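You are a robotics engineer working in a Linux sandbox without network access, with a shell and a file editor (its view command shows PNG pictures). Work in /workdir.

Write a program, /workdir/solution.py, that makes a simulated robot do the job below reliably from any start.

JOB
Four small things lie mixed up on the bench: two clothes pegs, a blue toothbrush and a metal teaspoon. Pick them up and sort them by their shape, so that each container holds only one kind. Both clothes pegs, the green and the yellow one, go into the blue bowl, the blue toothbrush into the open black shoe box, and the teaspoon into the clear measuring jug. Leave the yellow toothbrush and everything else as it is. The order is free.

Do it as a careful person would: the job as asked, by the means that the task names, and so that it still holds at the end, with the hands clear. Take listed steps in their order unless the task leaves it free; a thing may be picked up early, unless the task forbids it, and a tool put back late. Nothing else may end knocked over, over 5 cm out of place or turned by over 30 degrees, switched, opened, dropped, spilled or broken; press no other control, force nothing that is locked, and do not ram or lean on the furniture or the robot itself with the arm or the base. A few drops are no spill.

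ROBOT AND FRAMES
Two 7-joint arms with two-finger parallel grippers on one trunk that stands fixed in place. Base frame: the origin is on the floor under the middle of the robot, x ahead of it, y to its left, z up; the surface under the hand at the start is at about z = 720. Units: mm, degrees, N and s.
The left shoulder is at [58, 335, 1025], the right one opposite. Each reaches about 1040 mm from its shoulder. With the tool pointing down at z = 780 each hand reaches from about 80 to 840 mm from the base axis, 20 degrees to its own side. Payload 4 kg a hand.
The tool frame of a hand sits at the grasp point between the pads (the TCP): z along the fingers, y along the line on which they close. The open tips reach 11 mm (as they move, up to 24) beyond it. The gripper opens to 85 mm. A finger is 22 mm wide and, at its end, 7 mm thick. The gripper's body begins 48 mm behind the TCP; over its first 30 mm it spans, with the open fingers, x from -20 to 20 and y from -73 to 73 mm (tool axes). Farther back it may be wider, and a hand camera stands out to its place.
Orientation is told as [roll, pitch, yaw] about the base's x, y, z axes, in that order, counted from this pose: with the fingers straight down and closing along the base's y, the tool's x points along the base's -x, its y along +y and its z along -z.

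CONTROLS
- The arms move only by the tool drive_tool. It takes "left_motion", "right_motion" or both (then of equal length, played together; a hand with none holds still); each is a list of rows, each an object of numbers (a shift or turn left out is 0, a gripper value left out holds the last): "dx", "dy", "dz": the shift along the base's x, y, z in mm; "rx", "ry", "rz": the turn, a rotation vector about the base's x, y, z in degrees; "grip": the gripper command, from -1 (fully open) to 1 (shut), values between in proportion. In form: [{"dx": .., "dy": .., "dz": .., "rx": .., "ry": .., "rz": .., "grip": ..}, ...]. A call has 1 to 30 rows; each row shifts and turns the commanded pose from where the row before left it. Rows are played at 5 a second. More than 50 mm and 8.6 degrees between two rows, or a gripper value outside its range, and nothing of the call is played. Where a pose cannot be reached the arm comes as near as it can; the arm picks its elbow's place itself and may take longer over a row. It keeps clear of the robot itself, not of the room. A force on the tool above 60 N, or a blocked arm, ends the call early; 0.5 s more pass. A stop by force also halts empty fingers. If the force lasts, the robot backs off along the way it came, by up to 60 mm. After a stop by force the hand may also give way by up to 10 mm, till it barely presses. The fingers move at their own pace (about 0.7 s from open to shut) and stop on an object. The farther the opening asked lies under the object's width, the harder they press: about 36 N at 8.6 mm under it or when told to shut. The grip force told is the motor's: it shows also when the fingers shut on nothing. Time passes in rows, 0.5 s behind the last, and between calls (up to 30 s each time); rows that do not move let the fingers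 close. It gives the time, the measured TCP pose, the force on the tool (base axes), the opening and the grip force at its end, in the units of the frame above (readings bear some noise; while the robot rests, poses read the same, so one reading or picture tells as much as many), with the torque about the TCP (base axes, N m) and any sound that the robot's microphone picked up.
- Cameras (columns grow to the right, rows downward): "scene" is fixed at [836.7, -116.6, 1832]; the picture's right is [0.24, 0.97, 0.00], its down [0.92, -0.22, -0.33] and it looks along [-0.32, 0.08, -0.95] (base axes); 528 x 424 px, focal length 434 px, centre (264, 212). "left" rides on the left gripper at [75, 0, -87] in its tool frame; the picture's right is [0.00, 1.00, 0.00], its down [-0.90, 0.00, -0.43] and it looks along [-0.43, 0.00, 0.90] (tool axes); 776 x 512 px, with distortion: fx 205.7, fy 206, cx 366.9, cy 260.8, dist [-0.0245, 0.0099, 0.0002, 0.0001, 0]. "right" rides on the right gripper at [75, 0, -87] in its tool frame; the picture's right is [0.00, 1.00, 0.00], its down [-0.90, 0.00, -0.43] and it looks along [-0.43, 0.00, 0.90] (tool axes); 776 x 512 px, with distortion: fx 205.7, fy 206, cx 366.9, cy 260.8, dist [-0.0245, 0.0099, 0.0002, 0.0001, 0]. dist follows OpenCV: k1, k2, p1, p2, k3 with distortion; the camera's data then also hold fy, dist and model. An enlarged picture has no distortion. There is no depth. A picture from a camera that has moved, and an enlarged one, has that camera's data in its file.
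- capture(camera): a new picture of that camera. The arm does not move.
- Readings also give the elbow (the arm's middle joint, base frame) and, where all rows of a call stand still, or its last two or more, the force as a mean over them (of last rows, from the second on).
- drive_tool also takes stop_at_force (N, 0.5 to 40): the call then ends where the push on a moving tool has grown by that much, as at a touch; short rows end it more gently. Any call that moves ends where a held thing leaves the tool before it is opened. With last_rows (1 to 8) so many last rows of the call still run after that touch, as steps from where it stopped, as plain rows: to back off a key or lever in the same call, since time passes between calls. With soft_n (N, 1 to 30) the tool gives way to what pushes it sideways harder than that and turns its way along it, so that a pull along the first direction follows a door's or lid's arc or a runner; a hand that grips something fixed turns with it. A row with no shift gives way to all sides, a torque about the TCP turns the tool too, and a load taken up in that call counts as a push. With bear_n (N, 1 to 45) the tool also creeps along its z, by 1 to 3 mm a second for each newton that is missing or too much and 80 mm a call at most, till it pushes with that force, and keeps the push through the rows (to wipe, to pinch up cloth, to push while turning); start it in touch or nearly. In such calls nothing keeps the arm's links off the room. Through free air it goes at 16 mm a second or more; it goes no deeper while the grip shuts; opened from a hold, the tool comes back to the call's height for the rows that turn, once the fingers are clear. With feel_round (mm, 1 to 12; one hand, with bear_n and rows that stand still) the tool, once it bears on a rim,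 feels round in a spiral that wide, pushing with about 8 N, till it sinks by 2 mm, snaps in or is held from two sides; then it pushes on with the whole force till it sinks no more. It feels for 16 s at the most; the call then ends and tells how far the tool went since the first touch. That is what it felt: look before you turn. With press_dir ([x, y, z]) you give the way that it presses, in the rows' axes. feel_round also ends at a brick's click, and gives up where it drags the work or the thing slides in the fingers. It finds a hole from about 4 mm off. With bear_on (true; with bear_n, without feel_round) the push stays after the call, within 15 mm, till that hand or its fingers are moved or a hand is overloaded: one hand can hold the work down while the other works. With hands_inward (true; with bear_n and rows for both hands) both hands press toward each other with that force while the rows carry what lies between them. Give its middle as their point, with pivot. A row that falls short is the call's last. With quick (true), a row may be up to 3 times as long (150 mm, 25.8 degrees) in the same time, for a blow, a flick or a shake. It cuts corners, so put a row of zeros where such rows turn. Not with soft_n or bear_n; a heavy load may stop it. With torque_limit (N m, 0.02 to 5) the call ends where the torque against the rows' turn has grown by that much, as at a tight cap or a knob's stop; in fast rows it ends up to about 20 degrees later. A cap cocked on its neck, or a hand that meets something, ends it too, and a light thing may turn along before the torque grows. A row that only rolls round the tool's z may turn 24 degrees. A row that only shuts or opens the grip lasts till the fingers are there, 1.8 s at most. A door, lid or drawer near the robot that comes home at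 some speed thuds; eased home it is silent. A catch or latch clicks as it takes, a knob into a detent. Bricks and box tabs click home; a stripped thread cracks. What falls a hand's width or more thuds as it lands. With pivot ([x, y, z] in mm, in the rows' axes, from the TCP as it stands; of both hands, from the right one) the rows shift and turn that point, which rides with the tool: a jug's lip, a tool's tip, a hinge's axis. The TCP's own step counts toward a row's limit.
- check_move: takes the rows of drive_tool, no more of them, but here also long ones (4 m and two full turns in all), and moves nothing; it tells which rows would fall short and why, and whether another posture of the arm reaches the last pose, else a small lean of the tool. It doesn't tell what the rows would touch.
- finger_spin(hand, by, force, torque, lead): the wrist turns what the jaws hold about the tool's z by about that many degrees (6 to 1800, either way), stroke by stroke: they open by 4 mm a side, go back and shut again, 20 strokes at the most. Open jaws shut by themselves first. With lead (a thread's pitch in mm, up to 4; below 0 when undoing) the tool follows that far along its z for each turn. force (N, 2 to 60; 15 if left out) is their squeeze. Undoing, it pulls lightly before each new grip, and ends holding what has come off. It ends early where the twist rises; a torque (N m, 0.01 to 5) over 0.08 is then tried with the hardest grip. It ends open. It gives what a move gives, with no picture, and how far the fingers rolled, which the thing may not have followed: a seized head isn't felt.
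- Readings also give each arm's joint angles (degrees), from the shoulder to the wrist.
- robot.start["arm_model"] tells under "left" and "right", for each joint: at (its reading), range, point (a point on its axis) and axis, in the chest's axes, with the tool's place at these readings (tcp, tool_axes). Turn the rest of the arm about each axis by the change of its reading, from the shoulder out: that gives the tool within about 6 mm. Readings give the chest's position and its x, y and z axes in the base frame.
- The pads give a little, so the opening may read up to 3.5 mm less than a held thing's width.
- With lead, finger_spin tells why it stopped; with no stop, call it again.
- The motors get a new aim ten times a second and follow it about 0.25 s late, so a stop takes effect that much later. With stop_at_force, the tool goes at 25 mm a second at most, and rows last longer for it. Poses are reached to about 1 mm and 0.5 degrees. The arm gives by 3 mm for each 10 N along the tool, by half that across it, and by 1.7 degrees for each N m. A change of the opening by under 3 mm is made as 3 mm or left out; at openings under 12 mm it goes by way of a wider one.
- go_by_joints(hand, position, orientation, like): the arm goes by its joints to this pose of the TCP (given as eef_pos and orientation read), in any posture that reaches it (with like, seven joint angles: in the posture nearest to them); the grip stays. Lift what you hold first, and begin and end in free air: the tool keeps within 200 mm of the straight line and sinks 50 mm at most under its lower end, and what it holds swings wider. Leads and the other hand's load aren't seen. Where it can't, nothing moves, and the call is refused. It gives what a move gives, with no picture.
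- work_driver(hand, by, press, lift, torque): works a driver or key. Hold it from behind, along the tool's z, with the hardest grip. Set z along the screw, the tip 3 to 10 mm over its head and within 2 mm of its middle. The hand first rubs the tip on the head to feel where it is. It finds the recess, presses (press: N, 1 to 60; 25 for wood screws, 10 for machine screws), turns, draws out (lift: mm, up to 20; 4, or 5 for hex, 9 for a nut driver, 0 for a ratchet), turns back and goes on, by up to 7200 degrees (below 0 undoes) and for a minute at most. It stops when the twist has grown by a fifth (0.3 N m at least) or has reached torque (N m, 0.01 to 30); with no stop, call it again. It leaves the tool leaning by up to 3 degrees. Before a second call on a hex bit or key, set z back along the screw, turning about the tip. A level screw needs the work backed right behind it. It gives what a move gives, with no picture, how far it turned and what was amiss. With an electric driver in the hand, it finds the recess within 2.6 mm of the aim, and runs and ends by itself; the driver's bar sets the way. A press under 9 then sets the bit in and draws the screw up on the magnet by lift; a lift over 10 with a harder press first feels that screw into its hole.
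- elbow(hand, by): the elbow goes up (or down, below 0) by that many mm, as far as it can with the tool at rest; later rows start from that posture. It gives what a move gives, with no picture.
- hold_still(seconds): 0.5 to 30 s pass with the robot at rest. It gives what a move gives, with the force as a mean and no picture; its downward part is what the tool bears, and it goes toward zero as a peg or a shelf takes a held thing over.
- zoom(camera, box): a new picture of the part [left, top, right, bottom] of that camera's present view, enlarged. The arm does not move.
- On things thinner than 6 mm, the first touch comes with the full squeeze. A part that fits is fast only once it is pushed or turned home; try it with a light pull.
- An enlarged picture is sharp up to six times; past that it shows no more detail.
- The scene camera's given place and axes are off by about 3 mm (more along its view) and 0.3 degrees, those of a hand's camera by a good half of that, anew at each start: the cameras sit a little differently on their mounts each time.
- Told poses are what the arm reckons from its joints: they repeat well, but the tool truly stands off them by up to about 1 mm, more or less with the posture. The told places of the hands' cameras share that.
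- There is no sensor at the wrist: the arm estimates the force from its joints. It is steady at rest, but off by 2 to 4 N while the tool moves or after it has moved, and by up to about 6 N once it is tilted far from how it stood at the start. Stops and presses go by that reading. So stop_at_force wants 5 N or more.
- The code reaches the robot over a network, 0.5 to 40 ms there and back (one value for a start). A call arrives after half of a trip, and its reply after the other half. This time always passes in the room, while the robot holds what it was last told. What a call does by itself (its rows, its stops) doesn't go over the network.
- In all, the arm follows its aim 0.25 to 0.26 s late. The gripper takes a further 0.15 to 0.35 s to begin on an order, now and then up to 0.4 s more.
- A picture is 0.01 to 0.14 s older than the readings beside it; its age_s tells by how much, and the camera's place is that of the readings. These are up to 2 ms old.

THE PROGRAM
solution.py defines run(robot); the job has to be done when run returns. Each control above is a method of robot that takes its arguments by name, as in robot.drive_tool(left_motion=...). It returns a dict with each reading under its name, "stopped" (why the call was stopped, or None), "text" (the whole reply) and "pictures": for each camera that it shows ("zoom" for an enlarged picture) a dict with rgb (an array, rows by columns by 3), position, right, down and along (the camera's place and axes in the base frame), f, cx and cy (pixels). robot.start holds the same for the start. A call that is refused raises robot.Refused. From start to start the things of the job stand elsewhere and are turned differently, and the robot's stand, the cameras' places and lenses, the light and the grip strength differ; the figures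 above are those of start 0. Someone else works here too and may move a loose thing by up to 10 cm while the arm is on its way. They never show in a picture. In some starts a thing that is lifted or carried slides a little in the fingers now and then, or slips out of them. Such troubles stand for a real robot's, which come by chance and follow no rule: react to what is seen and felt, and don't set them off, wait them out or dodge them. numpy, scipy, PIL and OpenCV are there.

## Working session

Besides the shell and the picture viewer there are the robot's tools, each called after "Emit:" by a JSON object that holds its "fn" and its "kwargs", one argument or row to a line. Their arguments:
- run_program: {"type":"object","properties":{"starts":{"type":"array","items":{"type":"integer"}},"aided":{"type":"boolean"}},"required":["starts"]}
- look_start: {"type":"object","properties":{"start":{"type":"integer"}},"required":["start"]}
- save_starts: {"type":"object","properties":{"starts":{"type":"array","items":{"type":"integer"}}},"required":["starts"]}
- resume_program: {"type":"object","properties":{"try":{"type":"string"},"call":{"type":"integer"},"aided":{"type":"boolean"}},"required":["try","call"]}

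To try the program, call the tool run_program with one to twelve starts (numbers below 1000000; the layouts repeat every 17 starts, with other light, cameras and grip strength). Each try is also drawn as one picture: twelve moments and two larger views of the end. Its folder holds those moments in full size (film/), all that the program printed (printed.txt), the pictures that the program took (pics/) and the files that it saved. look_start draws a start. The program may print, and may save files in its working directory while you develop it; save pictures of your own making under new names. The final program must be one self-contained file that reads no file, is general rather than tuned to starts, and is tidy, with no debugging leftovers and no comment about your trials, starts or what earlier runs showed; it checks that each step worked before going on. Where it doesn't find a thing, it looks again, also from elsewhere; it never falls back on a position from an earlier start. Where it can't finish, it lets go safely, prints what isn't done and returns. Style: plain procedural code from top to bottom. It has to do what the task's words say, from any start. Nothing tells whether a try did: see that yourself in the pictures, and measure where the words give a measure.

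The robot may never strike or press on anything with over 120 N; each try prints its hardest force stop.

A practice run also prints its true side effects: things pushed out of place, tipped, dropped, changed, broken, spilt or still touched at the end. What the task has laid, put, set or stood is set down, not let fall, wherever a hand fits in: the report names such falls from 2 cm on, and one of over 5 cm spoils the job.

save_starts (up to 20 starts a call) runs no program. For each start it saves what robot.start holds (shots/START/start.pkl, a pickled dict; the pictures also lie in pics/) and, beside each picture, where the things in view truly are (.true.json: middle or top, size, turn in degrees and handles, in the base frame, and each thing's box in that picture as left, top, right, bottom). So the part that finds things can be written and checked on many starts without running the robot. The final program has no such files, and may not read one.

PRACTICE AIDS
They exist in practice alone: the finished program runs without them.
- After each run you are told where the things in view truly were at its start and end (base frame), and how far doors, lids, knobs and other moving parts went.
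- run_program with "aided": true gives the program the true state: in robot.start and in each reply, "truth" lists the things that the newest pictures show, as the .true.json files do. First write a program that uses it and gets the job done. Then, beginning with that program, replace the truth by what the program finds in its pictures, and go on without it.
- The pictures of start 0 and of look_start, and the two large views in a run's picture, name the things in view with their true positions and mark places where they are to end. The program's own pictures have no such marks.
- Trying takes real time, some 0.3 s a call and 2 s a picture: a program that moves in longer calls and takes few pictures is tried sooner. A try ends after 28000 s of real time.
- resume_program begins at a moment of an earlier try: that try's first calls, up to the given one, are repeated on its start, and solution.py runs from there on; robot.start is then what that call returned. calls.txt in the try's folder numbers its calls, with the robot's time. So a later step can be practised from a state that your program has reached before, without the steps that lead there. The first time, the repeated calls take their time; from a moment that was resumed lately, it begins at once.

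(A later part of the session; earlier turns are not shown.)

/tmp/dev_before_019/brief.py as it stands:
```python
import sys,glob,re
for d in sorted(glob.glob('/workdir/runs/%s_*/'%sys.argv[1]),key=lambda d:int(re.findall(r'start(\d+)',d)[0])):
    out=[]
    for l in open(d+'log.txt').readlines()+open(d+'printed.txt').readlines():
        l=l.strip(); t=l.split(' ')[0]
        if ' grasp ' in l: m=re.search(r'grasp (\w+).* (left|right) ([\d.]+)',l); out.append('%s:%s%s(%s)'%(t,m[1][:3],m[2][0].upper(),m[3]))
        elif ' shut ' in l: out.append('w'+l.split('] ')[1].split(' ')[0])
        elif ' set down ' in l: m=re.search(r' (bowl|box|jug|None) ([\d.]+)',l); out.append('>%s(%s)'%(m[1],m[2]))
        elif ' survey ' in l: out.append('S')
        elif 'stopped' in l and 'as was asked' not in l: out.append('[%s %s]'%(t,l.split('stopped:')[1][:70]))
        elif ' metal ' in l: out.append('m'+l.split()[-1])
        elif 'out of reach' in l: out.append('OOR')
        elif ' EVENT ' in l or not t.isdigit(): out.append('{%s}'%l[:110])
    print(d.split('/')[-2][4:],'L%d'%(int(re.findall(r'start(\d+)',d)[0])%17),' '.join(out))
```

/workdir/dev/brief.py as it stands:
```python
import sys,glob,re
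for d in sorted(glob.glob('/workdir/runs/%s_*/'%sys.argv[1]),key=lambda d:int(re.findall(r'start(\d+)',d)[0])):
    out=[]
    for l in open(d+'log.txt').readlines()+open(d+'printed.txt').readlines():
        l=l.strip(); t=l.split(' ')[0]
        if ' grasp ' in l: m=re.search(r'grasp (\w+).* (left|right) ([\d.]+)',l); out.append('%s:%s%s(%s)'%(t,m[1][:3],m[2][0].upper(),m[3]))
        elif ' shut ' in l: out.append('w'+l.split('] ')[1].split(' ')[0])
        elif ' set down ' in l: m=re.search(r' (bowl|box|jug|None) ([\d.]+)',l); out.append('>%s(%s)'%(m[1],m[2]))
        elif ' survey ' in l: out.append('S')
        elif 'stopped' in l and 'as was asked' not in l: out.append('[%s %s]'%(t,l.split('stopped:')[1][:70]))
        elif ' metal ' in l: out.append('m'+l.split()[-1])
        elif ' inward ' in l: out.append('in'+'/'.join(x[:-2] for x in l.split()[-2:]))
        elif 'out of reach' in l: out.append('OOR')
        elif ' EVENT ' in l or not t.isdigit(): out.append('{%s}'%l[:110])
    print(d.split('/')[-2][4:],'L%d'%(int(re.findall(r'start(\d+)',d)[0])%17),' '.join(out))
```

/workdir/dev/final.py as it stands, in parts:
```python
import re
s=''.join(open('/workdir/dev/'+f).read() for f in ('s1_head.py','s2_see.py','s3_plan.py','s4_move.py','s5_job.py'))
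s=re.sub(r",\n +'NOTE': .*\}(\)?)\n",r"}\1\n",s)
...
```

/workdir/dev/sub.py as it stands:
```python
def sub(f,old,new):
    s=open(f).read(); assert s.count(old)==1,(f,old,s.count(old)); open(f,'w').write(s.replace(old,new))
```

Emit:
{"fn": "run_program", "kwargs": {
  "starts": [2036,2037,2038,2039,2040,2041,2042,2043,2044,2045,2046,2047]
}}

```text
start 2036: the program ran to its end; ended at 228 s after 122 calls; force stops 0; side effects: none; picture: runs/042_start2036/film.png
truly, at the start (base frame, mm): clothes peg middle [334.0, 240.0, 725.0], turned -13.0 degrees; rinsing bowl middle [503.0, 363.0, 762.0], turned -166.0 degrees; clothes peg middle [612.0, 120.0, 725.0], turned 159.0 degrees; spare toothbrush middle [383.0, 98.0, 728.0], turned -94.0 degrees; shoe box middle [670.0, -40.0, 778.0], turned 0.0 degrees; teaspoon middle [404.0, -82.0, 727.0], turned -98.0 degrees; measuring jug middle [403.0, -401.0, 792.0], turned 122.0 degrees; wire drying stand middle [688.0, -385.0, 784.0], turned -90.0 degrees; peg arm middle [340.0, 232.0, 725.0], turned to -0.0 degrees (shut 0.0, open 13.0)
truly, at the end (base frame, mm): clothes peg middle [504.0, 360.0, 729.0], turned -105.0 degrees; rinsing bowl middle [503.0, 363.0, 762.0], turned -166.0 degrees; clothes peg middle [492.0, 363.0, 738.0], turned 164.0 degrees; spare toothbrush middle [672.0, -42.0, 732.0], turned 180.0 degrees; shoe box middle [670.0, -40.0, 778.0], turned 0.0 degrees; teaspoon middle [413.0, -439.0, 789.0], turned 91.0 degrees; measuring jug middle [403.0, -401.0, 792.0], turned 122.0 degrees; peg arm middle [487.0, 371.0, 736.0], turned to -0.0 degrees (shut 0.0, open 13.0)
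truly, parts that move: peg arm turns from 0 (shut) to 13 (open) degrees: -0 at the start, -0 to -0 on the way, -0 at the end; peg arm turns from 0 (shut) to 13 (open) degrees: -0 at the start, -0 to -0 on the way, -0 at the end; peg arm turns from 0 (shut) to 13 (open) degrees: -0 at the start, -0 to -0 on the way, -0 at the end; peg arm turns from 0 (shut) to 13 (open) degrees: -0 at the start, -0 to -0 on the way, -0 at the end; peg arm turns from 0 (shut) to 13 (open) degrees: -0 at the start, -0 to -0 on the way, -0 at the end; peg arm turns from 0 (shut) to 13 (open) degrees: -0 at the start, -0 to -0 on the way, -0 at the end; peg arm turns from 0 (shut) to 13 (open) degrees: -0 at the start, -0 to -0 on the way, -0 at the end; peg arm turns from 0 (shut) to 13 (open) degrees: -0 at the start, -0 to -0 on the way, -0 at the end

start 2037: the program ran to its end; ended at 220 s after 123 calls; force stops 0; side effects: none; picture: runs/042_start2037/film.png
truly, at the start (base frame, mm): clothes peg middle [379.0, 298.0, 725.0], turned -99.0 degrees; rinsing bowl middle [552.0, 139.0, 762.0], turned -3.0 degrees; clothes peg middle [404.0, 109.0, 725.0], turned -57.0 degrees; spare toothbrush middle [300.0, 17.0, 728.0], turned -74.0 degrees; shoe box middle [620.0, -90.0, 778.0], turned 0.0 degrees; teaspoon middle [387.0, -160.0, 727.0], turned 94.0 degrees; measuring jug middle [333.0, -524.0, 792.0], turned 146.0 degrees; peg arm middle [402.0, 99.0, 725.0], turned to -0.0 degrees (shut 0.0, open 13.0); peg arm middle [372.0, 292.0, 725.0], turned to -0.0 degrees (shut 0.0, open 13.0); wire drying stand middle [638.0, -435.0, 784.0], turned -90.0 degrees
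truly, at the end (base frame, mm): clothes peg middle [553.0, 136.0, 729.0], turned -135.0 degrees; rinsing bowl middle [552.0, 139.0, 762.0], turned -3.0 degrees; clothes peg middle [560.0, 135.0, 739.0], turned -45.0 degrees; spare toothbrush middle [620.0, -90.0, 732.0], turned -180.0 degrees; shoe box middle [620.0, -90.0, 778.0], turned 0.0 degrees; teaspoon middle [342.0, -550.0, 785.0], turned 73.0 degrees; measuring jug middle [333.0, -524.0, 792.0], turned 146.0 degrees
truly, parts that move: peg arm turns from 0 (shut) to 13 (open) degrees: -0 at the start, -0 to -0 on the way, -0 at the end; peg arm turns from 0 (shut) to 13 (open) degrees: -0 at the start, -0 to -0 on the way, -0 at the end; peg arm turns from 0 (shut) to 13 (open) degrees: -0 at the start, -0 to -0 on the way, -0 at the end; peg arm turns from 0 (shut) to 13 (open) degrees: -0 at the start, -0 to -0 on the way, -0 at the end; peg arm turns from 0 (shut) to 13 (open) degrees: -0 at the start, -0 to -0 on the way, -0 at the end; peg arm turns from 0 (shut) to 13 (open) degrees: -0 at the start, -0 to -0 on the way, -0 at the end; peg arm turns from 0 (shut) to 13 (open) degrees: -0 at the start, -0 to -0 on the way, -0 at the end; peg arm turns from 0 (shut) to 13 (open) degrees: -0 at the start, -0 to -0 on the way, -0 at the end

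start 2038: the program ran to its end; ended at 258 s after 127 calls; force stops 0; side effects: none; picture: runs/042_start2038/film.png
truly, at the start (base frame, mm): clothes peg middle [547.0, 58.0, 725.0], turned 142.0 degrees; rinsing bowl middle [408.0, 328.0, 762.0], turned -32.0 degrees; clothes peg middle [380.0, 115.0, 725.0], turned -115.0 degrees; spare toothbrush middle [320.0, 27.0, 728.0], turned 88.0 degrees; shoe box middle [670.0, -90.0, 778.0], turned 0.0 degrees; teaspoon middle [402.0, -139.0, 727.0], turned -14.0 degrees; measuring jug middle [438.0, -515.0, 792.0], turned -109.0 degrees; peg arm middle [371.0, 111.0, 725.0], turned to -0.0 degrees (shut 0.0, open 13.0); peg arm middle [545.0, 68.0, 725.0], turned to -0.0 degrees (shut 0.0, open 13.0)
truly, at the end (base frame, mm): clothes peg middle [411.0, 329.0, 729.0], turned -135.0 degrees; rinsing bowl middle [408.0, 328.0, 762.0], turned -32.0 degrees; clothes peg middle [415.0, 325.0, 739.0], turned -64.0 degrees; spare toothbrush middle [668.0, -91.0, 732.0], turned 0.0 degrees; shoe box middle [670.0, -90.0, 778.0], turned 0.0 degrees; teaspoon middle [442.0, -518.0, 785.0], turned 92.0 degrees; measuring jug middle [438.0, -515.0, 792.0], turned -109.0 degrees; peg arm middle [412.0, 316.0, 738.0], turned to -0.0 degrees (shut 0.0, open 13.0); peg arm middle [402.0, 328.0, 729.0], turned to -0.0 degrees (shut 0.0, open 13.0)
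truly, parts that move: peg arm turns from 0 (shut) to 13 (open) degrees: -0 at the start, -0 to -0 on the way, -0 at the end; peg arm turns from 0 (shut) to 13 (open) degrees: -0 at the start, -0 to -0 on the way, -0 at the end; peg arm turns from 0 (shut) to 13 (open) degrees: -0 at the start, -0 to -0 on the way, -0 at the end; peg arm turns from 0 (shut) to 13 (open) degrees: -0 at the start, -0 to -0 on the way, -0 at the end; peg arm turns from 0 (shut) to 13 (open) degrees: -0 at the start, -0 to -0 on the way, -0 at the end; peg arm turns from 0 (shut) to 13 (open) degrees: -0 at the start, -0 to -0 on the way, -0 at the end; peg arm turns from 0 (shut) to 13 (open) degrees: -0 at the start, -0 to -0 on the way, -0 at the end; peg arm turns from 0 (shut) to 13 (open) degrees: -0 at the start, -0 to -0 on the way, -0 at the end

start 2039: the program ran to its end; ended at 234 s after 126 calls; force stops 0; side effects: none; picture: runs/042_start2039/film.png
truly, at the start (base frame, mm): clothes peg middle [431.0, 334.0, 725.0], turned 178.0 degrees; rinsing bowl middle [579.0, 186.0, 762.0], turned -99.0 degrees; clothes peg middle [323.0, 106.0, 725.0], turned 116.0 degrees; spare toothbrush middle [340.0, -85.0, 728.0], turned -89.0 degrees; shoe box middle [670.0, -40.0, 778.0], turned 0.0 degrees; teaspoon middle [407.0, -17.0, 727.0], turned 61.0 degrees; measuring jug middle [440.0, -374.0, 792.0], turned -13.0 degrees; peg arm middle [424.0, 341.0, 725.0], turned to -0.0 degrees (shut 0.0, open 13.0); peg arm middle [326.0, 115.0, 725.0], turned to -0.0 degrees (shut 0.0, open 13.0); wire drying stand middle [688.0, -385.0, 784.0], turned -90.0 degrees
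truly, at the end (base frame, mm): clothes peg middle [583.0, 184.0, 729.0], turned -136.0 degrees; rinsing bowl middle [579.0, 186.0, 762.0], turned -99.0 degrees; clothes peg middle [575.0, 188.0, 739.0], turned 136.0 degrees; spare toothbrush middle [682.0, -52.0, 731.0], turned -179.0 degrees; shoe box middle [670.0, -40.0, 778.0], turned 0.0 degrees; teaspoon middle [415.0, -386.0, 785.0], turned 56.0 degrees; measuring jug middle [440.0, -374.0, 792.0], turned -13.0 degrees
truly, parts that move: peg arm turns from 0 (shut) to 13 (open) degrees: -0 at the start, -0 to -0 on the way, -0 at the end; peg arm turns from 0 (shut) to 13 (open) degrees: -0 at the start, -0 to -0 on the way, -0 at the end; peg arm turns from 0 (shut) to 13 (open) degrees: -0 at the start, -0 to -0 on the way, -0 at the end; peg arm turns from 0 (shut) to 13 (open) degrees: -0 at the start, -0 to -0 on the way, -0 at the end; peg arm turns from 0 (shut) to 13 (open) degrees: -0 at the start, -0 to -0 on the way, -0 at the end; peg arm turns from 0 (shut) to 13 (open) degrees: -0 at the start, -0 to -0 on the way, -0 at the end; peg arm turns from 0 (shut) to 13 (open) degrees: -0 at the start, -0 to -0 on the way, -0 at the end; peg arm turns from 0 (shut) to 13 (open) degrees: -0 at the start, -0 to -0 on the way, -0 at the end

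start 2040: the program ran to its end; ended at 234 s after 133 calls; force stops 0; side effects: none; picture: runs/042_start2040/film.png
truly, at the start (base frame, mm): clothes peg middle [429.0, 240.0, 725.0], turned 67.0 degrees; rinsing bowl middle [644.0, 263.0, 762.0], turned 7.0 degrees; clothes peg middle [530.0, 142.0, 725.0], turned -169.0 degrees; spare toothbrush middle [438.0, 49.0, 728.0], turned -74.0 degrees; shoe box middle [735.0, -29.0, 778.0], turned 98.0 degrees; teaspoon middle [521.0, 8.0, 727.0], turned 85.0 degrees; measuring jug middle [438.0, -316.0, 792.0], turned -70.0 degrees; peg arm middle [438.0, 244.0, 725.0], turned to -0.0 degrees (shut 0.0, open 13.0); peg arm middle [522.0, 147.0, 725.0], turned to -0.0 degrees (shut 0.0, open 13.0)
truly, at the end (base frame, mm): clothes peg middle [644.0, 265.0, 729.0], turned 46.0 degrees; rinsing bowl middle [644.0, 263.0, 762.0], turned 7.0 degrees; clothes peg middle [637.0, 271.0, 738.0], turned 179.0 degrees; spare toothbrush middle [734.0, -28.0, 732.0], turned -120.0 degrees; shoe box middle [735.0, -29.0, 778.0], turned 98.0 degrees; teaspoon middle [415.0, -310.0, 786.0], turned 30.0 degrees; measuring jug middle [438.0, -316.0, 792.0], turned -70.0 degrees
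truly, parts that move: peg arm turns from 0 (shut) to 13 (open) degrees: -0 at the start, -0 to -0 on the way, -0 at the end; peg arm turns from 0 (shut) to 13 (open) degrees: -0 at the start, -0 to -0 on the way, -0 at the end; peg arm turns from 0 (shut) to 13 (open) degrees: -0 at the start, -0 to -0 on the way, -0 at the end; peg arm turns from 0 (shut) to 13 (open) degrees: -0 at the start, -0 to -0 on the way, -0 at the end; peg arm turns from 0 (shut) to 13 (open) degrees: -0 at the start, -0 to -0 on the way, -0 at the end; peg arm turns from 0 (shut) to 13 (open) degrees: -0 at the start, -0 to -0 on the way, -0 at the end; peg arm turns from 0 (shut) to 13 (open) degrees: -0 at the start, -0 to -0 on the way, -0 at the end; peg arm turns from 0 (shut) to 13 (open) degrees: -0 at the start, -0 to -0 on the way, -0 at the end

start 2041: the program ran to its end; ended at 290 s after 141 calls; force stops 0; side effects: none; picture: runs/042_start2041/film.png
truly, at the start (base frame, mm): clothes peg middle [471.0, 249.0, 725.0], turned 87.0 degrees; rinsing bowl middle [578.0, 300.0, 762.0], turned 3.0 degrees; clothes peg middle [606.0, 86.0, 725.0], turned 172.0 degrees; spare toothbrush middle [355.0, -11.0, 728.0], turned 105.0 degrees; shoe box middle [670.0, -40.0, 778.0], turned 0.0 degrees; teaspoon middle [390.0, -137.0, 727.0], turned -3.0 degrees; measuring jug middle [410.0, -316.0, 792.0], turned 112.0 degrees; peg arm middle [478.0, 256.0, 725.0], turned to -0.0 degrees (shut 0.0, open 13.0); wire drying stand middle [688.0, -385.0, 784.0], turned -90.0 degrees
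truly, at the end (base frame, mm): clothes peg middle [581.0, 298.0, 729.0], turned 16.0 degrees; rinsing bowl middle [578.0, 300.0, 762.0], turned 2.0 degrees; clothes peg middle [569.0, 306.0, 738.0], turned 69.0 degrees; spare toothbrush middle [668.0, -43.0, 732.0], turned 0.0 degrees; shoe box middle [670.0, -40.0, 778.0], turned 0.0 degrees; teaspoon middle [402.0, -338.0, 784.0], turned 31.0 degrees; measuring jug middle [410.0, -316.0, 792.0], turned 112.0 degrees
truly, parts that move: peg arm turns from 0 (shut) to 13 (open) degrees: -0 at the start, -0 to -0 on the way, -0 at the end; peg arm turns from 0 (shut) to 13 (open) degrees: -0 at the start, -0 to -0 on the way, -0 at the end; peg arm turns from 0 (shut) to 13 (open) degrees: -0 at the start, -0 to -0 on the way, -0 at the end; peg arm turns from 0 (shut) to 13 (open) degrees: 3.3 at the start, 3.3 to 3.3 on the way, 3.3 at the end; peg arm turns from 0 (shut) to 13 (open) degrees: 3.7 at the start, 3.7 to 3.7 on the way, 3.7 at the end; peg arm turns from 0 (shut) to 13 (open) degrees: 3.7 at the start, 3.7 to 3.7 on the way, 3.7 at the end; peg arm turns from 0 (shut) to 13 (open) degrees: 3.5 at the start, 3.5 to 3.5 on the way, 3.5 at the end; peg arm turns from 0 (shut) to 13 (open) degrees: 3.5 at the start, 3.5 to 3.5 on the way, 3.5 at the end

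start 2042: the program ran to its end; ended at 266 s after 141 calls; force stops 0; side effects: none; picture: runs/042_start2042/film.png
truly, at the start (base frame, mm): clothes peg middle [474.0, 67.0, 725.0], turned -177.0 degrees; rinsing bowl middle [510.0, 292.0, 762.0], turned 54.0 degrees; clothes peg middle [333.0, 92.0, 725.0], turned -116.0 degrees; spare toothbrush middle [306.0, -123.0, 728.0], turned -118.0 degrees; shoe box middle [620.0, -90.0, 778.0], turned 0.0 degrees; teaspoon middle [391.0, -160.0, 727.0], turned -85.0 degrees; measuring jug middle [335.0, -488.0, 792.0], turned -158.0 degrees; peg arm middle [324.0, 88.0, 725.0], turned to -0.0 degrees (shut 0.0, open 13.0)
truly, at the end (base frame, mm): clothes peg middle [515.0, 290.0, 729.0], turned -150.0 degrees; rinsing bowl middle [510.0, 292.0, 762.0], turned 54.0 degrees; clothes peg middle [509.0, 285.0, 739.0], turned 99.0 degrees; spare toothbrush middle [618.0, -89.0, 732.0], turned -180.0 degrees; shoe box middle [620.0, -90.0, 778.0], turned 0.0 degrees; teaspoon middle [345.0, -497.0, 784.0], turned 75.0 degrees; measuring jug middle [335.0, -488.0, 792.0], turned -158.0 degrees
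truly, parts that move: peg arm turns from 0 (shut) to 13 (open) degrees: -0 at the start, -0 to -0 on the way, -0 at the end; peg arm turns from 0 (shut) to 13 (open) degrees: -0 at the start, -0 to -0 on the way, -0 at the end; peg arm turns from 0 (shut) to 13 (open) degrees: -0 at the start, -0 to -0 on the way, -0 at the end; peg arm turns from 0 (shut) to 13 (open) degrees: -0 at the start, -0 to -0 on the way, -0 at the end; peg arm turns from 0 (shut) to 13 (open) degrees: -0 at the start, -0 to -0 on the way, -0 at the end; peg arm turns from 0 (shut) to 13 (open) degrees: -0 at the start, -0 to -0 on the way, -0 at the end; peg arm turns from 0 (shut) to 13 (open) degrees: -0 at the start, -0 to -0 on the way, -0 at the end; peg arm turns from 0 (shut) to 13 (open) degrees: -0 at the start, -0 to -0 on the way, -0 at the end

start 2043: the program ran to its end; ended at 348 s after 187 calls; force stops 0; side effects: none; picture: runs/042_start2043/film.png
truly, at the start (base frame, mm): clothes peg middle [360.0, 237.0, 725.0], turned -112.0 degrees; rinsing bowl middle [554.0, 321.0, 762.0], turned -60.0 degrees; clothes peg middle [541.0, 140.0, 725.0], turned 139.0 degrees; spare toothbrush middle [364.0, 125.0, 728.0], turned -39.0 degrees; shoe box middle [670.0, -40.0, 778.0], turned 0.0 degrees; teaspoon middle [366.0, -78.0, 727.0], turned 62.0 degrees; measuring jug middle [428.0, -457.0, 792.0], turned -155.0 degrees
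truly, at the end (base frame, mm): clothes peg middle [557.0, 320.0, 729.0], turned -105.0 degrees; rinsing bowl middle [554.0, 321.0, 762.0], turned -60.0 degrees; clothes peg middle [541.0, 315.0, 738.0], turned 152.0 degrees; spare toothbrush middle [686.0, -42.0, 732.0], turned 180.0 degrees; shoe box middle [670.0, -40.0, 778.0], turned 0.0 degrees; teaspoon middle [441.0, -474.0, 787.0], turned 91.0 degrees; measuring jug middle [428.0, -457.0, 792.0], turned -155.0 degrees
truly, parts that move: peg arm turns from 0 (shut) to 13 (open) degrees: -0 at the start, -0 to -0 on the way, -0 at the end; peg arm turns from 0 (shut) to 13 (open) degrees: -0 at the start, -0 to -0 on the way, -0 at the end; peg arm turns from 0 (shut) to 13 (open) degrees: -0 at the start, -0 to -0 on the way, -0 at the end; peg arm turns from 0 (shut) to 13 (open) degrees: -0 at the start, -0 to -0 on the way, -0 at the end; peg arm turns from 0 (shut) to 13 (open) degrees: -0 at the start, -0 to -0 on the way, -0 at the end; peg arm turns from 0 (shut) to 13 (open) degrees: -0 at the start, -0 to -0 on the way, -0 at the end; peg arm turns from 0 (shut) to 13 (open) degrees: -0 at the start, -0 to -0 on the way, -0 at the end; peg arm turns from 0 (shut) to 13 (open) degrees: -0 at the start, -0 to -0 on the way, -0 at the end

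start 2044: the program ran to its end; ended at 355 s after 178 calls; force stops 0; side effects: none; picture: runs/042_start2044/film.png
truly, at the start (base frame, mm): clothes peg middle [383.0, -108.0, 725.0], turned -90.0 degrees; rinsing bowl middle [433.0, 266.0, 762.0], turned 84.0 degrees; clothes peg middle [422.0, -19.0, 725.0], turned 155.0 degrees; spare toothbrush middle [326.0, 69.0, 728.0], turned -89.0 degrees; shoe box middle [670.0, -40.0, 778.0], turned 0.0 degrees; teaspoon middle [608.0, 97.0, 727.0], turned 174.0 degrees; measuring jug middle [419.0, -333.0, 792.0], turned 25.0 degrees; peg arm middle [377.0, -115.0, 725.0], turned to -0.0 degrees (shut 0.0, open 13.0); peg arm middle [418.0, -10.0, 725.0], turned to -0.0 degrees (shut 0.0, open 13.0); wire drying stand middle [688.0, -385.0, 784.0], turned -90.0 degrees
truly, at the end (base frame, mm): clothes peg middle [433.0, 269.0, 729.0], turned -15.0 degrees; rinsing bowl middle [433.0, 266.0, 762.0], turned 84.0 degrees; clothes peg middle [431.0, 263.0, 740.0], turned -105.0 degrees; spare toothbrush middle [671.0, -41.0, 732.0], turned 180.0 degrees; shoe box middle [670.0, -40.0, 778.0], turned 0.0 degrees; teaspoon middle [399.0, -340.0, 772.0], turned 28.0 degrees; measuring jug middle [419.0, -333.0, 792.0], turned 25.0 degrees; peg arm middle [423.0, 258.0, 738.0], turned to -0.0 degrees (shut 0.0, open 13.0)
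truly, parts that move: peg arm turns from 0 (shut) to 13 (open) degrees: -0 at the start, -0 to -0 on the way, -0 at the end; peg arm turns from 0 (shut) to 13 (open) degrees: -0 at the start, -0 to -0 on the way, -0 at the end; peg arm turns from 0 (shut) to 13 (open) degrees: -0 at the start, -0 to -0 on the way, -0 at the end; peg arm turns from 0 (shut) to 13 (open) degrees: -0 at the start, -0 to -0 on the way, -0 at the end; peg arm turns from 0 (shut) to 13 (open) degrees: -0 at the start, -0 to -0 on the way, -0 at the end; peg arm turns from 0 (shut) to 13 (open) degrees: -0 at the start, -0 to -0 on the way, -0 at the end; peg arm turns from 0 (shut) to 13 (open) degrees: -0 at the start, -0 to -0 on the way, -0 at the end; peg arm turns from 0 (shut) to 13 (open) degrees: -0 at the start, -0 to -0 on the way, -0 at the end

start 2045: the program ran to its end; ended at 276 s after 142 calls; force stops 0; side effects: none; picture: runs/042_start2045/film.png
truly, at the start (base frame, mm): clothes peg middle [554.0, 163.0, 725.0], turned -3.0 degrees; rinsing bowl middle [609.0, 351.0, 762.0], turned -161.0 degrees; clothes peg middle [328.0, 246.0, 725.0], turned -87.0 degrees; spare toothbrush middle [433.0, 121.0, 728.0], turned -56.0 degrees; shoe box middle [670.0, 10.0, 778.0], turned 0.0 degrees; teaspoon middle [464.0, -182.0, 727.0], turned 17.0 degrees; measuring jug middle [418.0, -374.0, 792.0], turned 25.0 degrees; peg arm middle [322.0, 239.0, 725.0], turned to -0.0 degrees (shut 0.0, open 13.0); peg arm middle [561.0, 156.0, 725.0], turned to -0.0 degrees (shut 0.0, open 13.0)
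truly, at the end (base frame, mm): clothes peg middle [610.0, 350.0, 729.0], turned 61.0 degrees; rinsing bowl middle [609.0, 351.0, 762.0], turned -162.0 degrees; clothes peg middle [612.0, 352.0, 739.0], turned 13.0 degrees; spare toothbrush middle [660.0, 10.0, 732.0], turned 180.0 degrees; shoe box middle [670.0, 10.0, 778.0], turned 0.0 degrees; teaspoon middle [396.0, -396.0, 785.0], turned 56.0 degrees; measuring jug middle [418.0, -374.0, 792.0], turned 25.0 degrees
truly, parts that move: peg arm turns from 0 (shut) to 13 (open) degrees: -0 at the start, -0 to -0 on the way, -0 at the end; peg arm turns from 0 (shut) to 13 (open) degrees: -0 at the start, -0 to -0 on the way, -0 at the end; peg arm turns from 0 (shut) to 13 (open) degrees: -0 at the start, -0 to -0 on the way, -0 at the end; peg arm turns from 0 (shut) to 13 (open) degrees: 1 at the start, 1 to 1 on the way, 1 at the end; peg arm turns from 0 (shut) to 13 (open) degrees: 1.1 at the start, 1.1 to 1.1 on the way, 1.1 at the end; peg arm turns from 0 (shut) to 13 (open) degrees: 1.9 at the start, 1.9 to 1.9 on the way, 1.9 at the end; peg arm turns from 0 (shut) to 13 (open) degrees: 1.8 at the start, 1.8 to 1.8 on the way, 1.8 at the end; peg arm turns from 0 (shut) to 13 (open) degrees: 1.7 at the start, 1.7 to 1.7 on the way, 1.7 at the end

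start 2046: the program ran to its end; ended at 417 s after 217 calls; force stops 0; side effects: none; picture: runs/042_start2046/film.png
truly, at the start (base frame, mm): clothes peg middle [430.0, 225.0, 725.0], turned 2.0 degrees; rinsing bowl middle [545.0, 470.0, 762.0], turned 178.0 degrees; clothes peg middle [655.0, 168.0, 725.0], turned -20.0 degrees; spare toothbrush middle [360.0, 19.0, 728.0], turned 78.0 degrees; shoe box middle [670.0, 10.0, 778.0], turned 0.0 degrees; teaspoon middle [422.0, -5.0, 727.0], turned -85.0 degrees; measuring jug middle [397.0, -186.0, 792.0], turned -4.0 degrees; wire drying stand middle [688.0, -335.0, 784.0], turned -90.0 degrees
truly, at the end (base frame, mm): clothes peg middle [547.0, 468.0, 729.0], turned -105.0 degrees; rinsing bowl middle [545.0, 470.0, 762.0], turned 178.0 degrees; clothes peg middle [559.0, 469.0, 737.0], turned -61.0 degrees; spare toothbrush middle [667.0, 23.0, 731.0], turned 0.0 degrees; shoe box middle [670.0, 10.0, 778.0], turned 0.0 degrees; teaspoon middle [359.0, -183.0, 783.0], turned -2.0 degrees; measuring jug middle [397.0, -186.0, 792.0], turned -4.0 degrees
truly, parts that move: peg arm turns from 0 (shut) to 13 (open) degrees: -0 at the start, -0 to -0 on the way, -0 at the end; peg arm turns from 0 (shut) to 13 (open) degrees: -0 at the start, -0 to 1.5 on the way, 1.5 at the end; peg arm turns from 0 (shut) to 13 (open) degrees: -0 at the start, -0 to -0 on the way, -0 at the end; peg arm turns from 0 (shut) to 13 (open) degrees: -0 at the start, -0 to -0 on the way, -0 at the end; peg arm turns from 0 (shut) to 13 (open) degrees: -0 at the start, -0 to -0 on the way, -0 at the end; peg arm turns from 0 (shut) to 13 (open) degrees: -0 at the start, -0 to -0 on the way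, -0 at the end; peg arm turns from 0 (shut) to 13 (open) degrees: -0 at the start, -0 to -0 on the way, -0 at the end; peg arm turns from 0 (shut) to 13 (open) degrees: -0 at the start, -0 to -0 on the way, -0 at the end

start 2047: the program ran to its end; ended at 328 s after 170 calls; force stops 0; side effects: none; picture: runs/042_start2047/film.png
truly, at the start (base frame, mm): clothes peg middle [426.0, 235.0, 725.0], turned -119.0 degrees; rinsing bowl middle [562.0, 402.0, 762.0], turned -33.0 degrees; clothes peg middle [501.0, 157.0, 725.0], turned -73.0 degrees; spare toothbrush middle [407.0, -137.0, 728.0], turned 57.0 degrees; shoe box middle [720.0, -40.0, 778.0], turned 0.0 degrees; teaspoon middle [447.0, 81.0, 727.0], turned 8.0 degrees; measuring jug middle [464.0, -394.0, 792.0], turned 127.0 degrees; peg arm middle [417.0, 232.0, 725.0], turned to -0.0 degrees (shut 0.0, open 13.0); peg arm middle [497.0, 148.0, 725.0], turned to -0.0 degrees (shut 0.0, open 13.0)
truly, at the end (base frame, mm): clothes peg middle [564.0, 400.0, 729.0], turned -104.0 degrees; rinsing bowl middle [562.0, 402.0, 762.0], turned -33.0 degrees; clothes peg middle [557.0, 406.0, 739.0], turned 11.0 degrees; spare toothbrush middle [717.0, -32.0, 732.0], turned 0.0 degrees; shoe box middle [720.0, -40.0, 778.0], turned 0.0 degrees; teaspoon middle [474.0, -417.0, 781.0], turned 111.0 degrees; measuring jug middle [464.0, -394.0, 792.0], turned 127.0 degrees
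truly, parts that move: peg arm turns from 0 (shut) to 13 (open) degrees: -0 at the start, -0 to -0 on the way, -0 at the end; peg arm turns from 0 (shut) to 13 (open) degrees: -0 at the start, -0 to -0 on the way, -0 at the end; peg arm turns from 0 (shut) to 13 (open) degrees: -0 at the start, -0 to -0 on the way, -0 at the end; peg arm turns from 0 (shut) to 13 (open) degrees: -0 at the start, -0 to -0 on the way, -0 at the end; peg arm turns from 0 (shut) to 13 (open) degrees: -0 at the start, -0 to -0 on the way, -0 at the end; peg arm turns from 0 (shut) to 13 (open) degrees: -0 at the start, -0 to -0 on the way, -0 at the end; peg arm turns from 0 (shut) to 13 (open) degrees: -0 at the start, -0 to -0 on the way, -0 at the end; peg arm turns from 0 (shut) to 13 (open) degrees: -0 at the start, -0 to -0 on the way, -0 at the end
```

```bash
cd /workdir/dev; python3 brief.py 042
```

```text
start2036 L13 S 24:greL(0.0) w13.7 in100/110 >bowl(1.2) 70:yelL(2.5) w13.7 >bowl(4.5) 130:tooR(0.0) w12.1 in60/60 >box(0.0) 176:teaR(1.4) w8.2 in20/30 >jug(6.3) m1153.0 S
start2037 L14 S 24:greL(0.0) w13.7 in20/20 >bowl(0.4) 67:yelL(1.5) w13.7 >bowl(3.5) {116 EVENT swing right 990 [-74.0, -9.3, -40.8]} 131:tooR(0.0) w12.6 in90/90 >box(0.0) 178:teaR(0.0) w8.1 in10/10 >jug(8.1) m465.0 S
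start2038 L15 S 27:greL(1.5) w13.6 >bowl(1.2) 70:yelL(0.0) w13.6 in70/70 >bowl(6.6) 137:tooR(0.0) w12.4 in120/130 >box(0.0) 184:teaR(0.0) w8.1 in30/80 >jug(7.4) {232 EVENT swing right 1130 [-89.3, 39.9, -124.5]} {238 EVENT swing right 990 [-23.0, -7.1, 0.0]} m1244.0 S
start2039 L16 {3 EVENT swing left 1130 [-107.5, 25.5, -117.9]} S 30:greL(0.0) w13.5 in10/10 >bowl(0.4) 72:yelL(0.0) w13.5 in120/120 >bowl(6.1) 136:tooR(0.8) w11.2 in100/110 >box(0.0) [174  stopped in row 12 (right hand): the held thing left the tool; the com] S 189:teaR(0.0) w8.2 in50/60 >jug(6.3) m1333.0 S
start2040 L0 S 25:greL(0.0) w13.7 in70/70 >bowl(0.7) 66:yelL(0.0) w13.7 >bowl(6.5) 127:tooR(0.0) {144 EVENT doubt [0. 0.]} 153:tooR(0.0) w12.5 in100/100 >box(2.3) 192:teaR(0.0) w8.0 >jug(6.3) m1528.0 S
start2041 L1 S 26:greL(6.4) w13.5 >bowl(1.5) 66:yelL(7.1) w72.0 >None(0.7) 112:yelL(0.0) w13.5 in30/40 >bowl(6.5) 183:tooR(0.0) w12.5 in80/100 >box(0.0) OOR 230:teaR(2.0) w8.3 in70/110 >jug(9.8) {272 EVENT swing right 1130 [-82.8, 45.4, -128.3]} {279 EVENT swing right 990 [-23.6, -7.6, -0.7]} m1489.0 S
start2042 L2 S 27:greL(3.2) w13.6 >bowl(1.2) 68:yelL(0.0) {83 EVENT doubt [0. 0.]} 90:yelL(0.0) w13.6 in60/60 >bowl(6.5) S {159 EVENT swing right 990 [75.7, -33.1, 54.3]} 171:tooR(0.0) w12.0 in80/80 >box(0.0) 214:teaR(1.1) w8.4 >jug(7.3) m1264.0 S
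start2043 L3 S {17 EVENT swing left 990 [68.0, -27.8, 54.9]} 29:greL(0.0) w13.5 in90/90 >bowl(0.8) S m0.0 123:yelL(0.8) w13.5 >bowl(6.5) 185:tooR(0.0) w12.0 in70/80 >box(0.0) [224  stopped in row 9 (right hand): the held thing left the tool; the comm] S 241:teaR(2.0) w8.0 in100/100 [264  stopped in row 4 (right hand): the held thing left the tool; the comm] S 278:teaR(0.0) {292 EVENT doubt [0.13 0. ]} 301:teaR(1.5) w8.5 >jug(6.8) m1232.0 S
start2044 L4 S 28:greL(0.0) w13.7 in50/60 >bowl(0.4) 75:yelL(0.8) w13.7 in20/20 >bowl(4.4) 140:tooR(0.0) w12.1 in100/110 >box(0.0) {194 EVENT drag teaspoon 0.7 (47, 60.0, 22.0, 11.0, 23) [13. 48. 0.]} 229:teaR(5.5) w7.6 >None(0.3) 266:teaR(1.1) {282 EVENT doubt [0.22 0. ]} 291:teaR(1.1) {304 EVENT doubt [1. 0.57]} 310:teaR(1.1) w8.5 >jug(6.3) {335 EVENT container moved or thing lost [10. -8. 0.] 8.5} >jug(6.3) m1416.0 S
start2045 L5 S 29:greL(5.2) w13.7 >bowl(2.0) 73:yelL(0.0) w13.7 in120/120 >bowl(6.8) S 148:tooR(0.0) w12.1 >box(0.5) 195:teaR(3.0) w7.0 in10/10 >None(0.5) 234:teaR(1.1) w8.6 >jug(6.3) m1264.0 S
start2046 L6 S {18 EVENT swing left 990 [74.1, -32.3, 53.8]} 31:greL(0.0) {45 EVENT doubt [0.14 0.58]} 52:greL(0.0) w13.5 >bowl(2.8) {74 EVENT container moved or thing lost [ 12. -20. 0.] 13.5} >bowl(2.6) S 160:yelL(2.8) w13.5 [186  stopped in row 5 (left hand): the held thing left the tool; the comma] S 201:yelL(5.6) w72.0 >None(1.6) {250 EVENT swing left 990 [89.1, -43.2, 49.8]} 259:yelL(1.6) w13.5 in20/20 >bowl(5.8) 324:tooR(0.0) w12.0 >box(1.0) 368:teaR(1.7) w8.1 in10/10 >jug(9.8) {395 EVENT container moved or thing lost [ 15. -20. 0.] 8.1} >jug(9.8) m1331.0 S
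start2047 L7 S 25:greL(0.0) w13.7 in70/70 >bowl(1.7) 76:yelL(0.0) w13.7 >bowl(7.0) S 145:tooR(0.0) w12.0 in80/80 >box(1.0) 189:teaR(0.0) w8.1 in80/80 [215  stopped in row 13 (right hand): the held thing left the tool; the com] S 230:teaR(0.5) w8.1 in30/30 [256  stopped in row 5 (right hand): the held thing left the tool; the comm] S {272 EVENT swing right 990 [85.3, -40.2, 51.2]} 277:teaR(2.0) w2.8 in50/60 >jug(9.8) m498.0 S
```

View /workdir/runs/042_start2047/film.png

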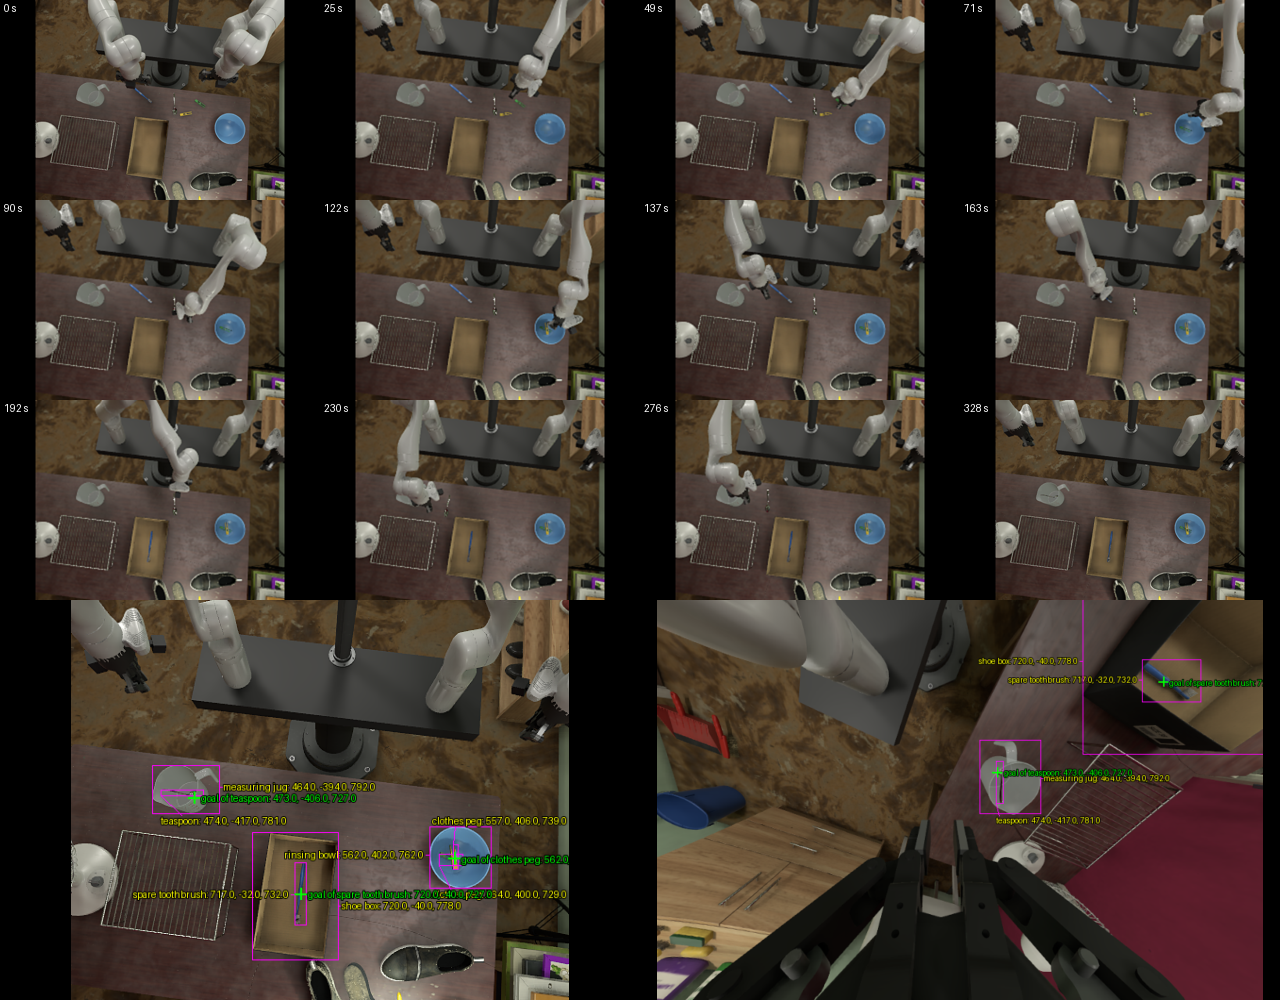

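```bash
cd /workdir/runs; for s in 2046 2043; do grep -v "travel\|fixture\|refit" 042_start$s/log.txt | cut -c1-250 | awk '$1>=85 && $1<=160' | head -16; echo; done
```

```text
85 lowered [ 0.8 -0.4 1.9] 13.5 [-1.5, -0.9, 3.0]
95 around [544. 470.] {green peg: (([544.8, 469.1, 74.8]), 1)}
102 survey {bowl: ([545., 471., 0.]), box: ([656., 28., 0.]), jug: ([ 367., -166., 0.]), rack: ([ 672., -315., 90.])} {toothbrush: (([346., 41., 77.]), 1), teaspoon: (([408., 15., 276.]), 1), green peg: (([530., 491., 75.]), 1)}
114 around [545. 471.] {green peg: (([544.8, 469.1, 74.8]), 1)}
119 around [461. 28.] {teaspoon: (([422.4, -6.1, 275. ]), 1)}
132 around [ 395. -460.] {}
135 around [ 375. -230.] {}
139 around [ 595. -250.] {}
142 around [595. -40.] {teaspoon: (([423.5, -7.7, 275.5]), 0)}
145 around [375. 0.] {toothbrush: (([362. , 17.4, 77.8]), 1), teaspoon: (([423.2, -7.8, 275.5]), 1)}
154 around [375. 210.] {}
157 around [595. 170.] {yellow peg: (([655.4, 166.8, 159.5]), 1)}
157 hands yellow peg {left: 5.284060826307718, right: 13.465138027890472}
160 around [655. 167.] {yellow peg: (([654.2, 166.8, 159.6]), 1)}
160 grasp yellow peg left 2.8 (0, 43.0, 0, 0.0, 0.0, 40.0, 0.0, 9.7, 16)

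87 around [476. -43.] {teaspoon: (([369. , -78.3, 61.5]), 1)}
96 metal 0.0
96 around [ 412. -460.] {}
101 around [ 392. -230.] {teaspoon: (([358.8, -87.6, 60.5]), 0)}
105 around [ 612. -250.] {teaspoon: (([ 584.2, -220.4, 185.5]), 0)}
108 around [612. -40.] {}
112 around [392. 0.] {yellow peg: (([537.5, 138.9, 136.8]), 1), toothbrush: (([360.4, 120.8, -39.6]), 1), teaspoon: (([362.2, -81.3, 62. ]), 1)}
112 hands yellow peg {left: 3.285177709943496, right: 10.109264928183629}
123 around [538. 139.] {yellow peg: (([542.2, 140.8, -41.1]), 1)}
123 grasp yellow peg left 0.8 (0, 43.0, 0, 0.0, 0.0, 0.0, 180.0, 9.7, 14)
137 still [1. 0.] True
139 left stopped: stopped in row 7 (left hand): the force on the tool changed by as much as was asked; the commanded pose now lies on the rows line, as far along as the tool got [542.8, 140.4, 742.1] [-0.4, 0.2, 1.3]
139 touch [ 0.6 -0.4 -2.6] 2.1
141 shut [ 0.8 -0.4 -0. ] 13.5 [0.3, -0.5, -0.5]
141 direct (6.512878132889106, (0.0, 0.0, 345.0, -12.0, 15.0, 17))
154 set down yellow peg bowl 6.5 (0.0, 0.0, 345.0, -12.0, 15.0, 17)
```

```bash
cd /workdir/dev; python3 final.py; cp ../solution.py final_v4.py; diff final_v3.py final_v4.py; grep -n "open(\|import \|truth\|time" final_v4.py
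```

```text
unused run
1187 lines; long: []
573c573,574
<                            'shape': (underside(name) - seat) @ square, 'needs': (needs - seat) @ square})
---
>                            'shape': (underside(name) - seat) @ square, 'needs': (needs - seat) @ square,
>                            'early touches': 0, 'hang': 0.0})
590c591
<                                       [0, -15, 15, -30, 30], [15, 4]).reshape(-1, 4).T
---
>                                       [0, -22, 22, -30, 30], [19, 15, 11]).reshape(-1, 4).T
592c593
<     # A leaning tip sets its lower edge down just behind the thing's crest, or else on it.
---
>     # A leaning tip sets its lower edge down just behind the thing's crest, or into the spoon's scoop.
596c597,601
<     cost = abs(offset + 25 * (name == 'teaspoon')) / 20 + abs(lean) / 30 + (15 - edge) / 4
---
>     scoop = (name == 'teaspoon') & (offset > 40)
>     cost = np.where(scoop, 0, abs(offset) / 30) + abs(lean) / 30 + abs(edge - np.where(scoop, 11, 17)) / 4
>     cost += 4 * ((name == 'teaspoon') & ~scoop & (lean != 0) & (edge < 15))
>     for pressed in cell['pressed']:
>         cost += 3 * (np.linalg.norm(contacts[:, :2] - pressed, axis=1) < 12)
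608a614
>         free &= shifts @ -axes[k, :, 2] > 0.5 * np.linalg.norm(shifts, axis=1) * np.sin(np.radians(abs(lean[k]))) - 1
610c616
<             drags.append({'cost': total, 'position': positions[k], 'axes': axes[k],
---
>             drags.append({'cost': total, 'position': positions[k], 'axes': axes[k], 'contact': contacts[k, :2],
733,734c739,741
<     points = np.r_[hand_points(30), cell['load'][hand]['shape']] if hand in cell['load'] else hand_points(30)
<     lowest = (axes_along(np.linspace(start, end, 12))[:, 2] @ points.T).min()
---
>     load = cell['load'].get(hand, {'shape': np.zeros((0, 3)), 'hang': 0.0})
>     heights = axes_along(np.linspace(start, end, 12))[:, 2] @ np.r_[hand_points(30), load['shape']].T
>     lowest = min(heights.min(), -load['hang'])
963c970,974
<     for xy in SEARCH_SPOTS + [cell['bounds'][0][0], 0]:
---
>     spots = SEARCH_SPOTS + [cell['bounds'][0][0], 0]
>     if name in GOAL and 'box' in cell['fixtures']:
>         # The box hides the bench in front of it from the scene camera.
>         spots = np.vstack([cell['fixtures']['box'][:2] - [HALF['box'][0] + 40, 0], spots])
>     for xy in spots - [0, 80 * cell['missed'].count(name)]:
1020a1032
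>     cell['pressed'].append(plan['contact'])
1092c1104
<     if not holding(cell, hand, grasp) or np.linalg.norm(pose(cell, hand)[0] - position) > 16:
---
>     if not holding(cell, hand, grasp):
1093a1106,1113
> 
>     # A touch that comes early once more is that of a thing which has swung down in the fingers.
>     if np.linalg.norm(pose(cell, hand)[0] - position) > 16:
>         grasp['early touches'] += 1
>         if grasp['early touches'] > 1:
>             grasp['hang'] = min(pose(cell, hand)[0][2] - BENCH, LENGTH[name])
>         if not grasp['hang'] or goal in ('bowl', 'jug'):
>             return False
1153c1173
<             'goes': [], 'missed': [], 'failed': [], 'dragged': [], 'moved': []}
---
>             'goes': [], 'missed': [], 'failed': [], 'dragged': [], 'pressed': [], 'moved': []}
10:import cv2
11:import numpy as np
12:from scipy import ndimage
13:from scipy.spatial.transform import Rotation
```

```bash
cd /workdir/dev; python3 - <<'EOF'
from sub import sub
sub('s3_plan.py', "        free &= shifts @ -axes[k, :, 2]", "        # A leaning tip only draws toward the side to which the hand leans.\n        free &= shifts @ -axes[k, :, 2]")
EOF
python3 final.py; cp ../solution.py final_v4.py; md5sum ../solution.py
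```

```text
unused run
1188 lines; long: []
f4189dff2fb22950626d4e34e867064b  ../solution.py
```

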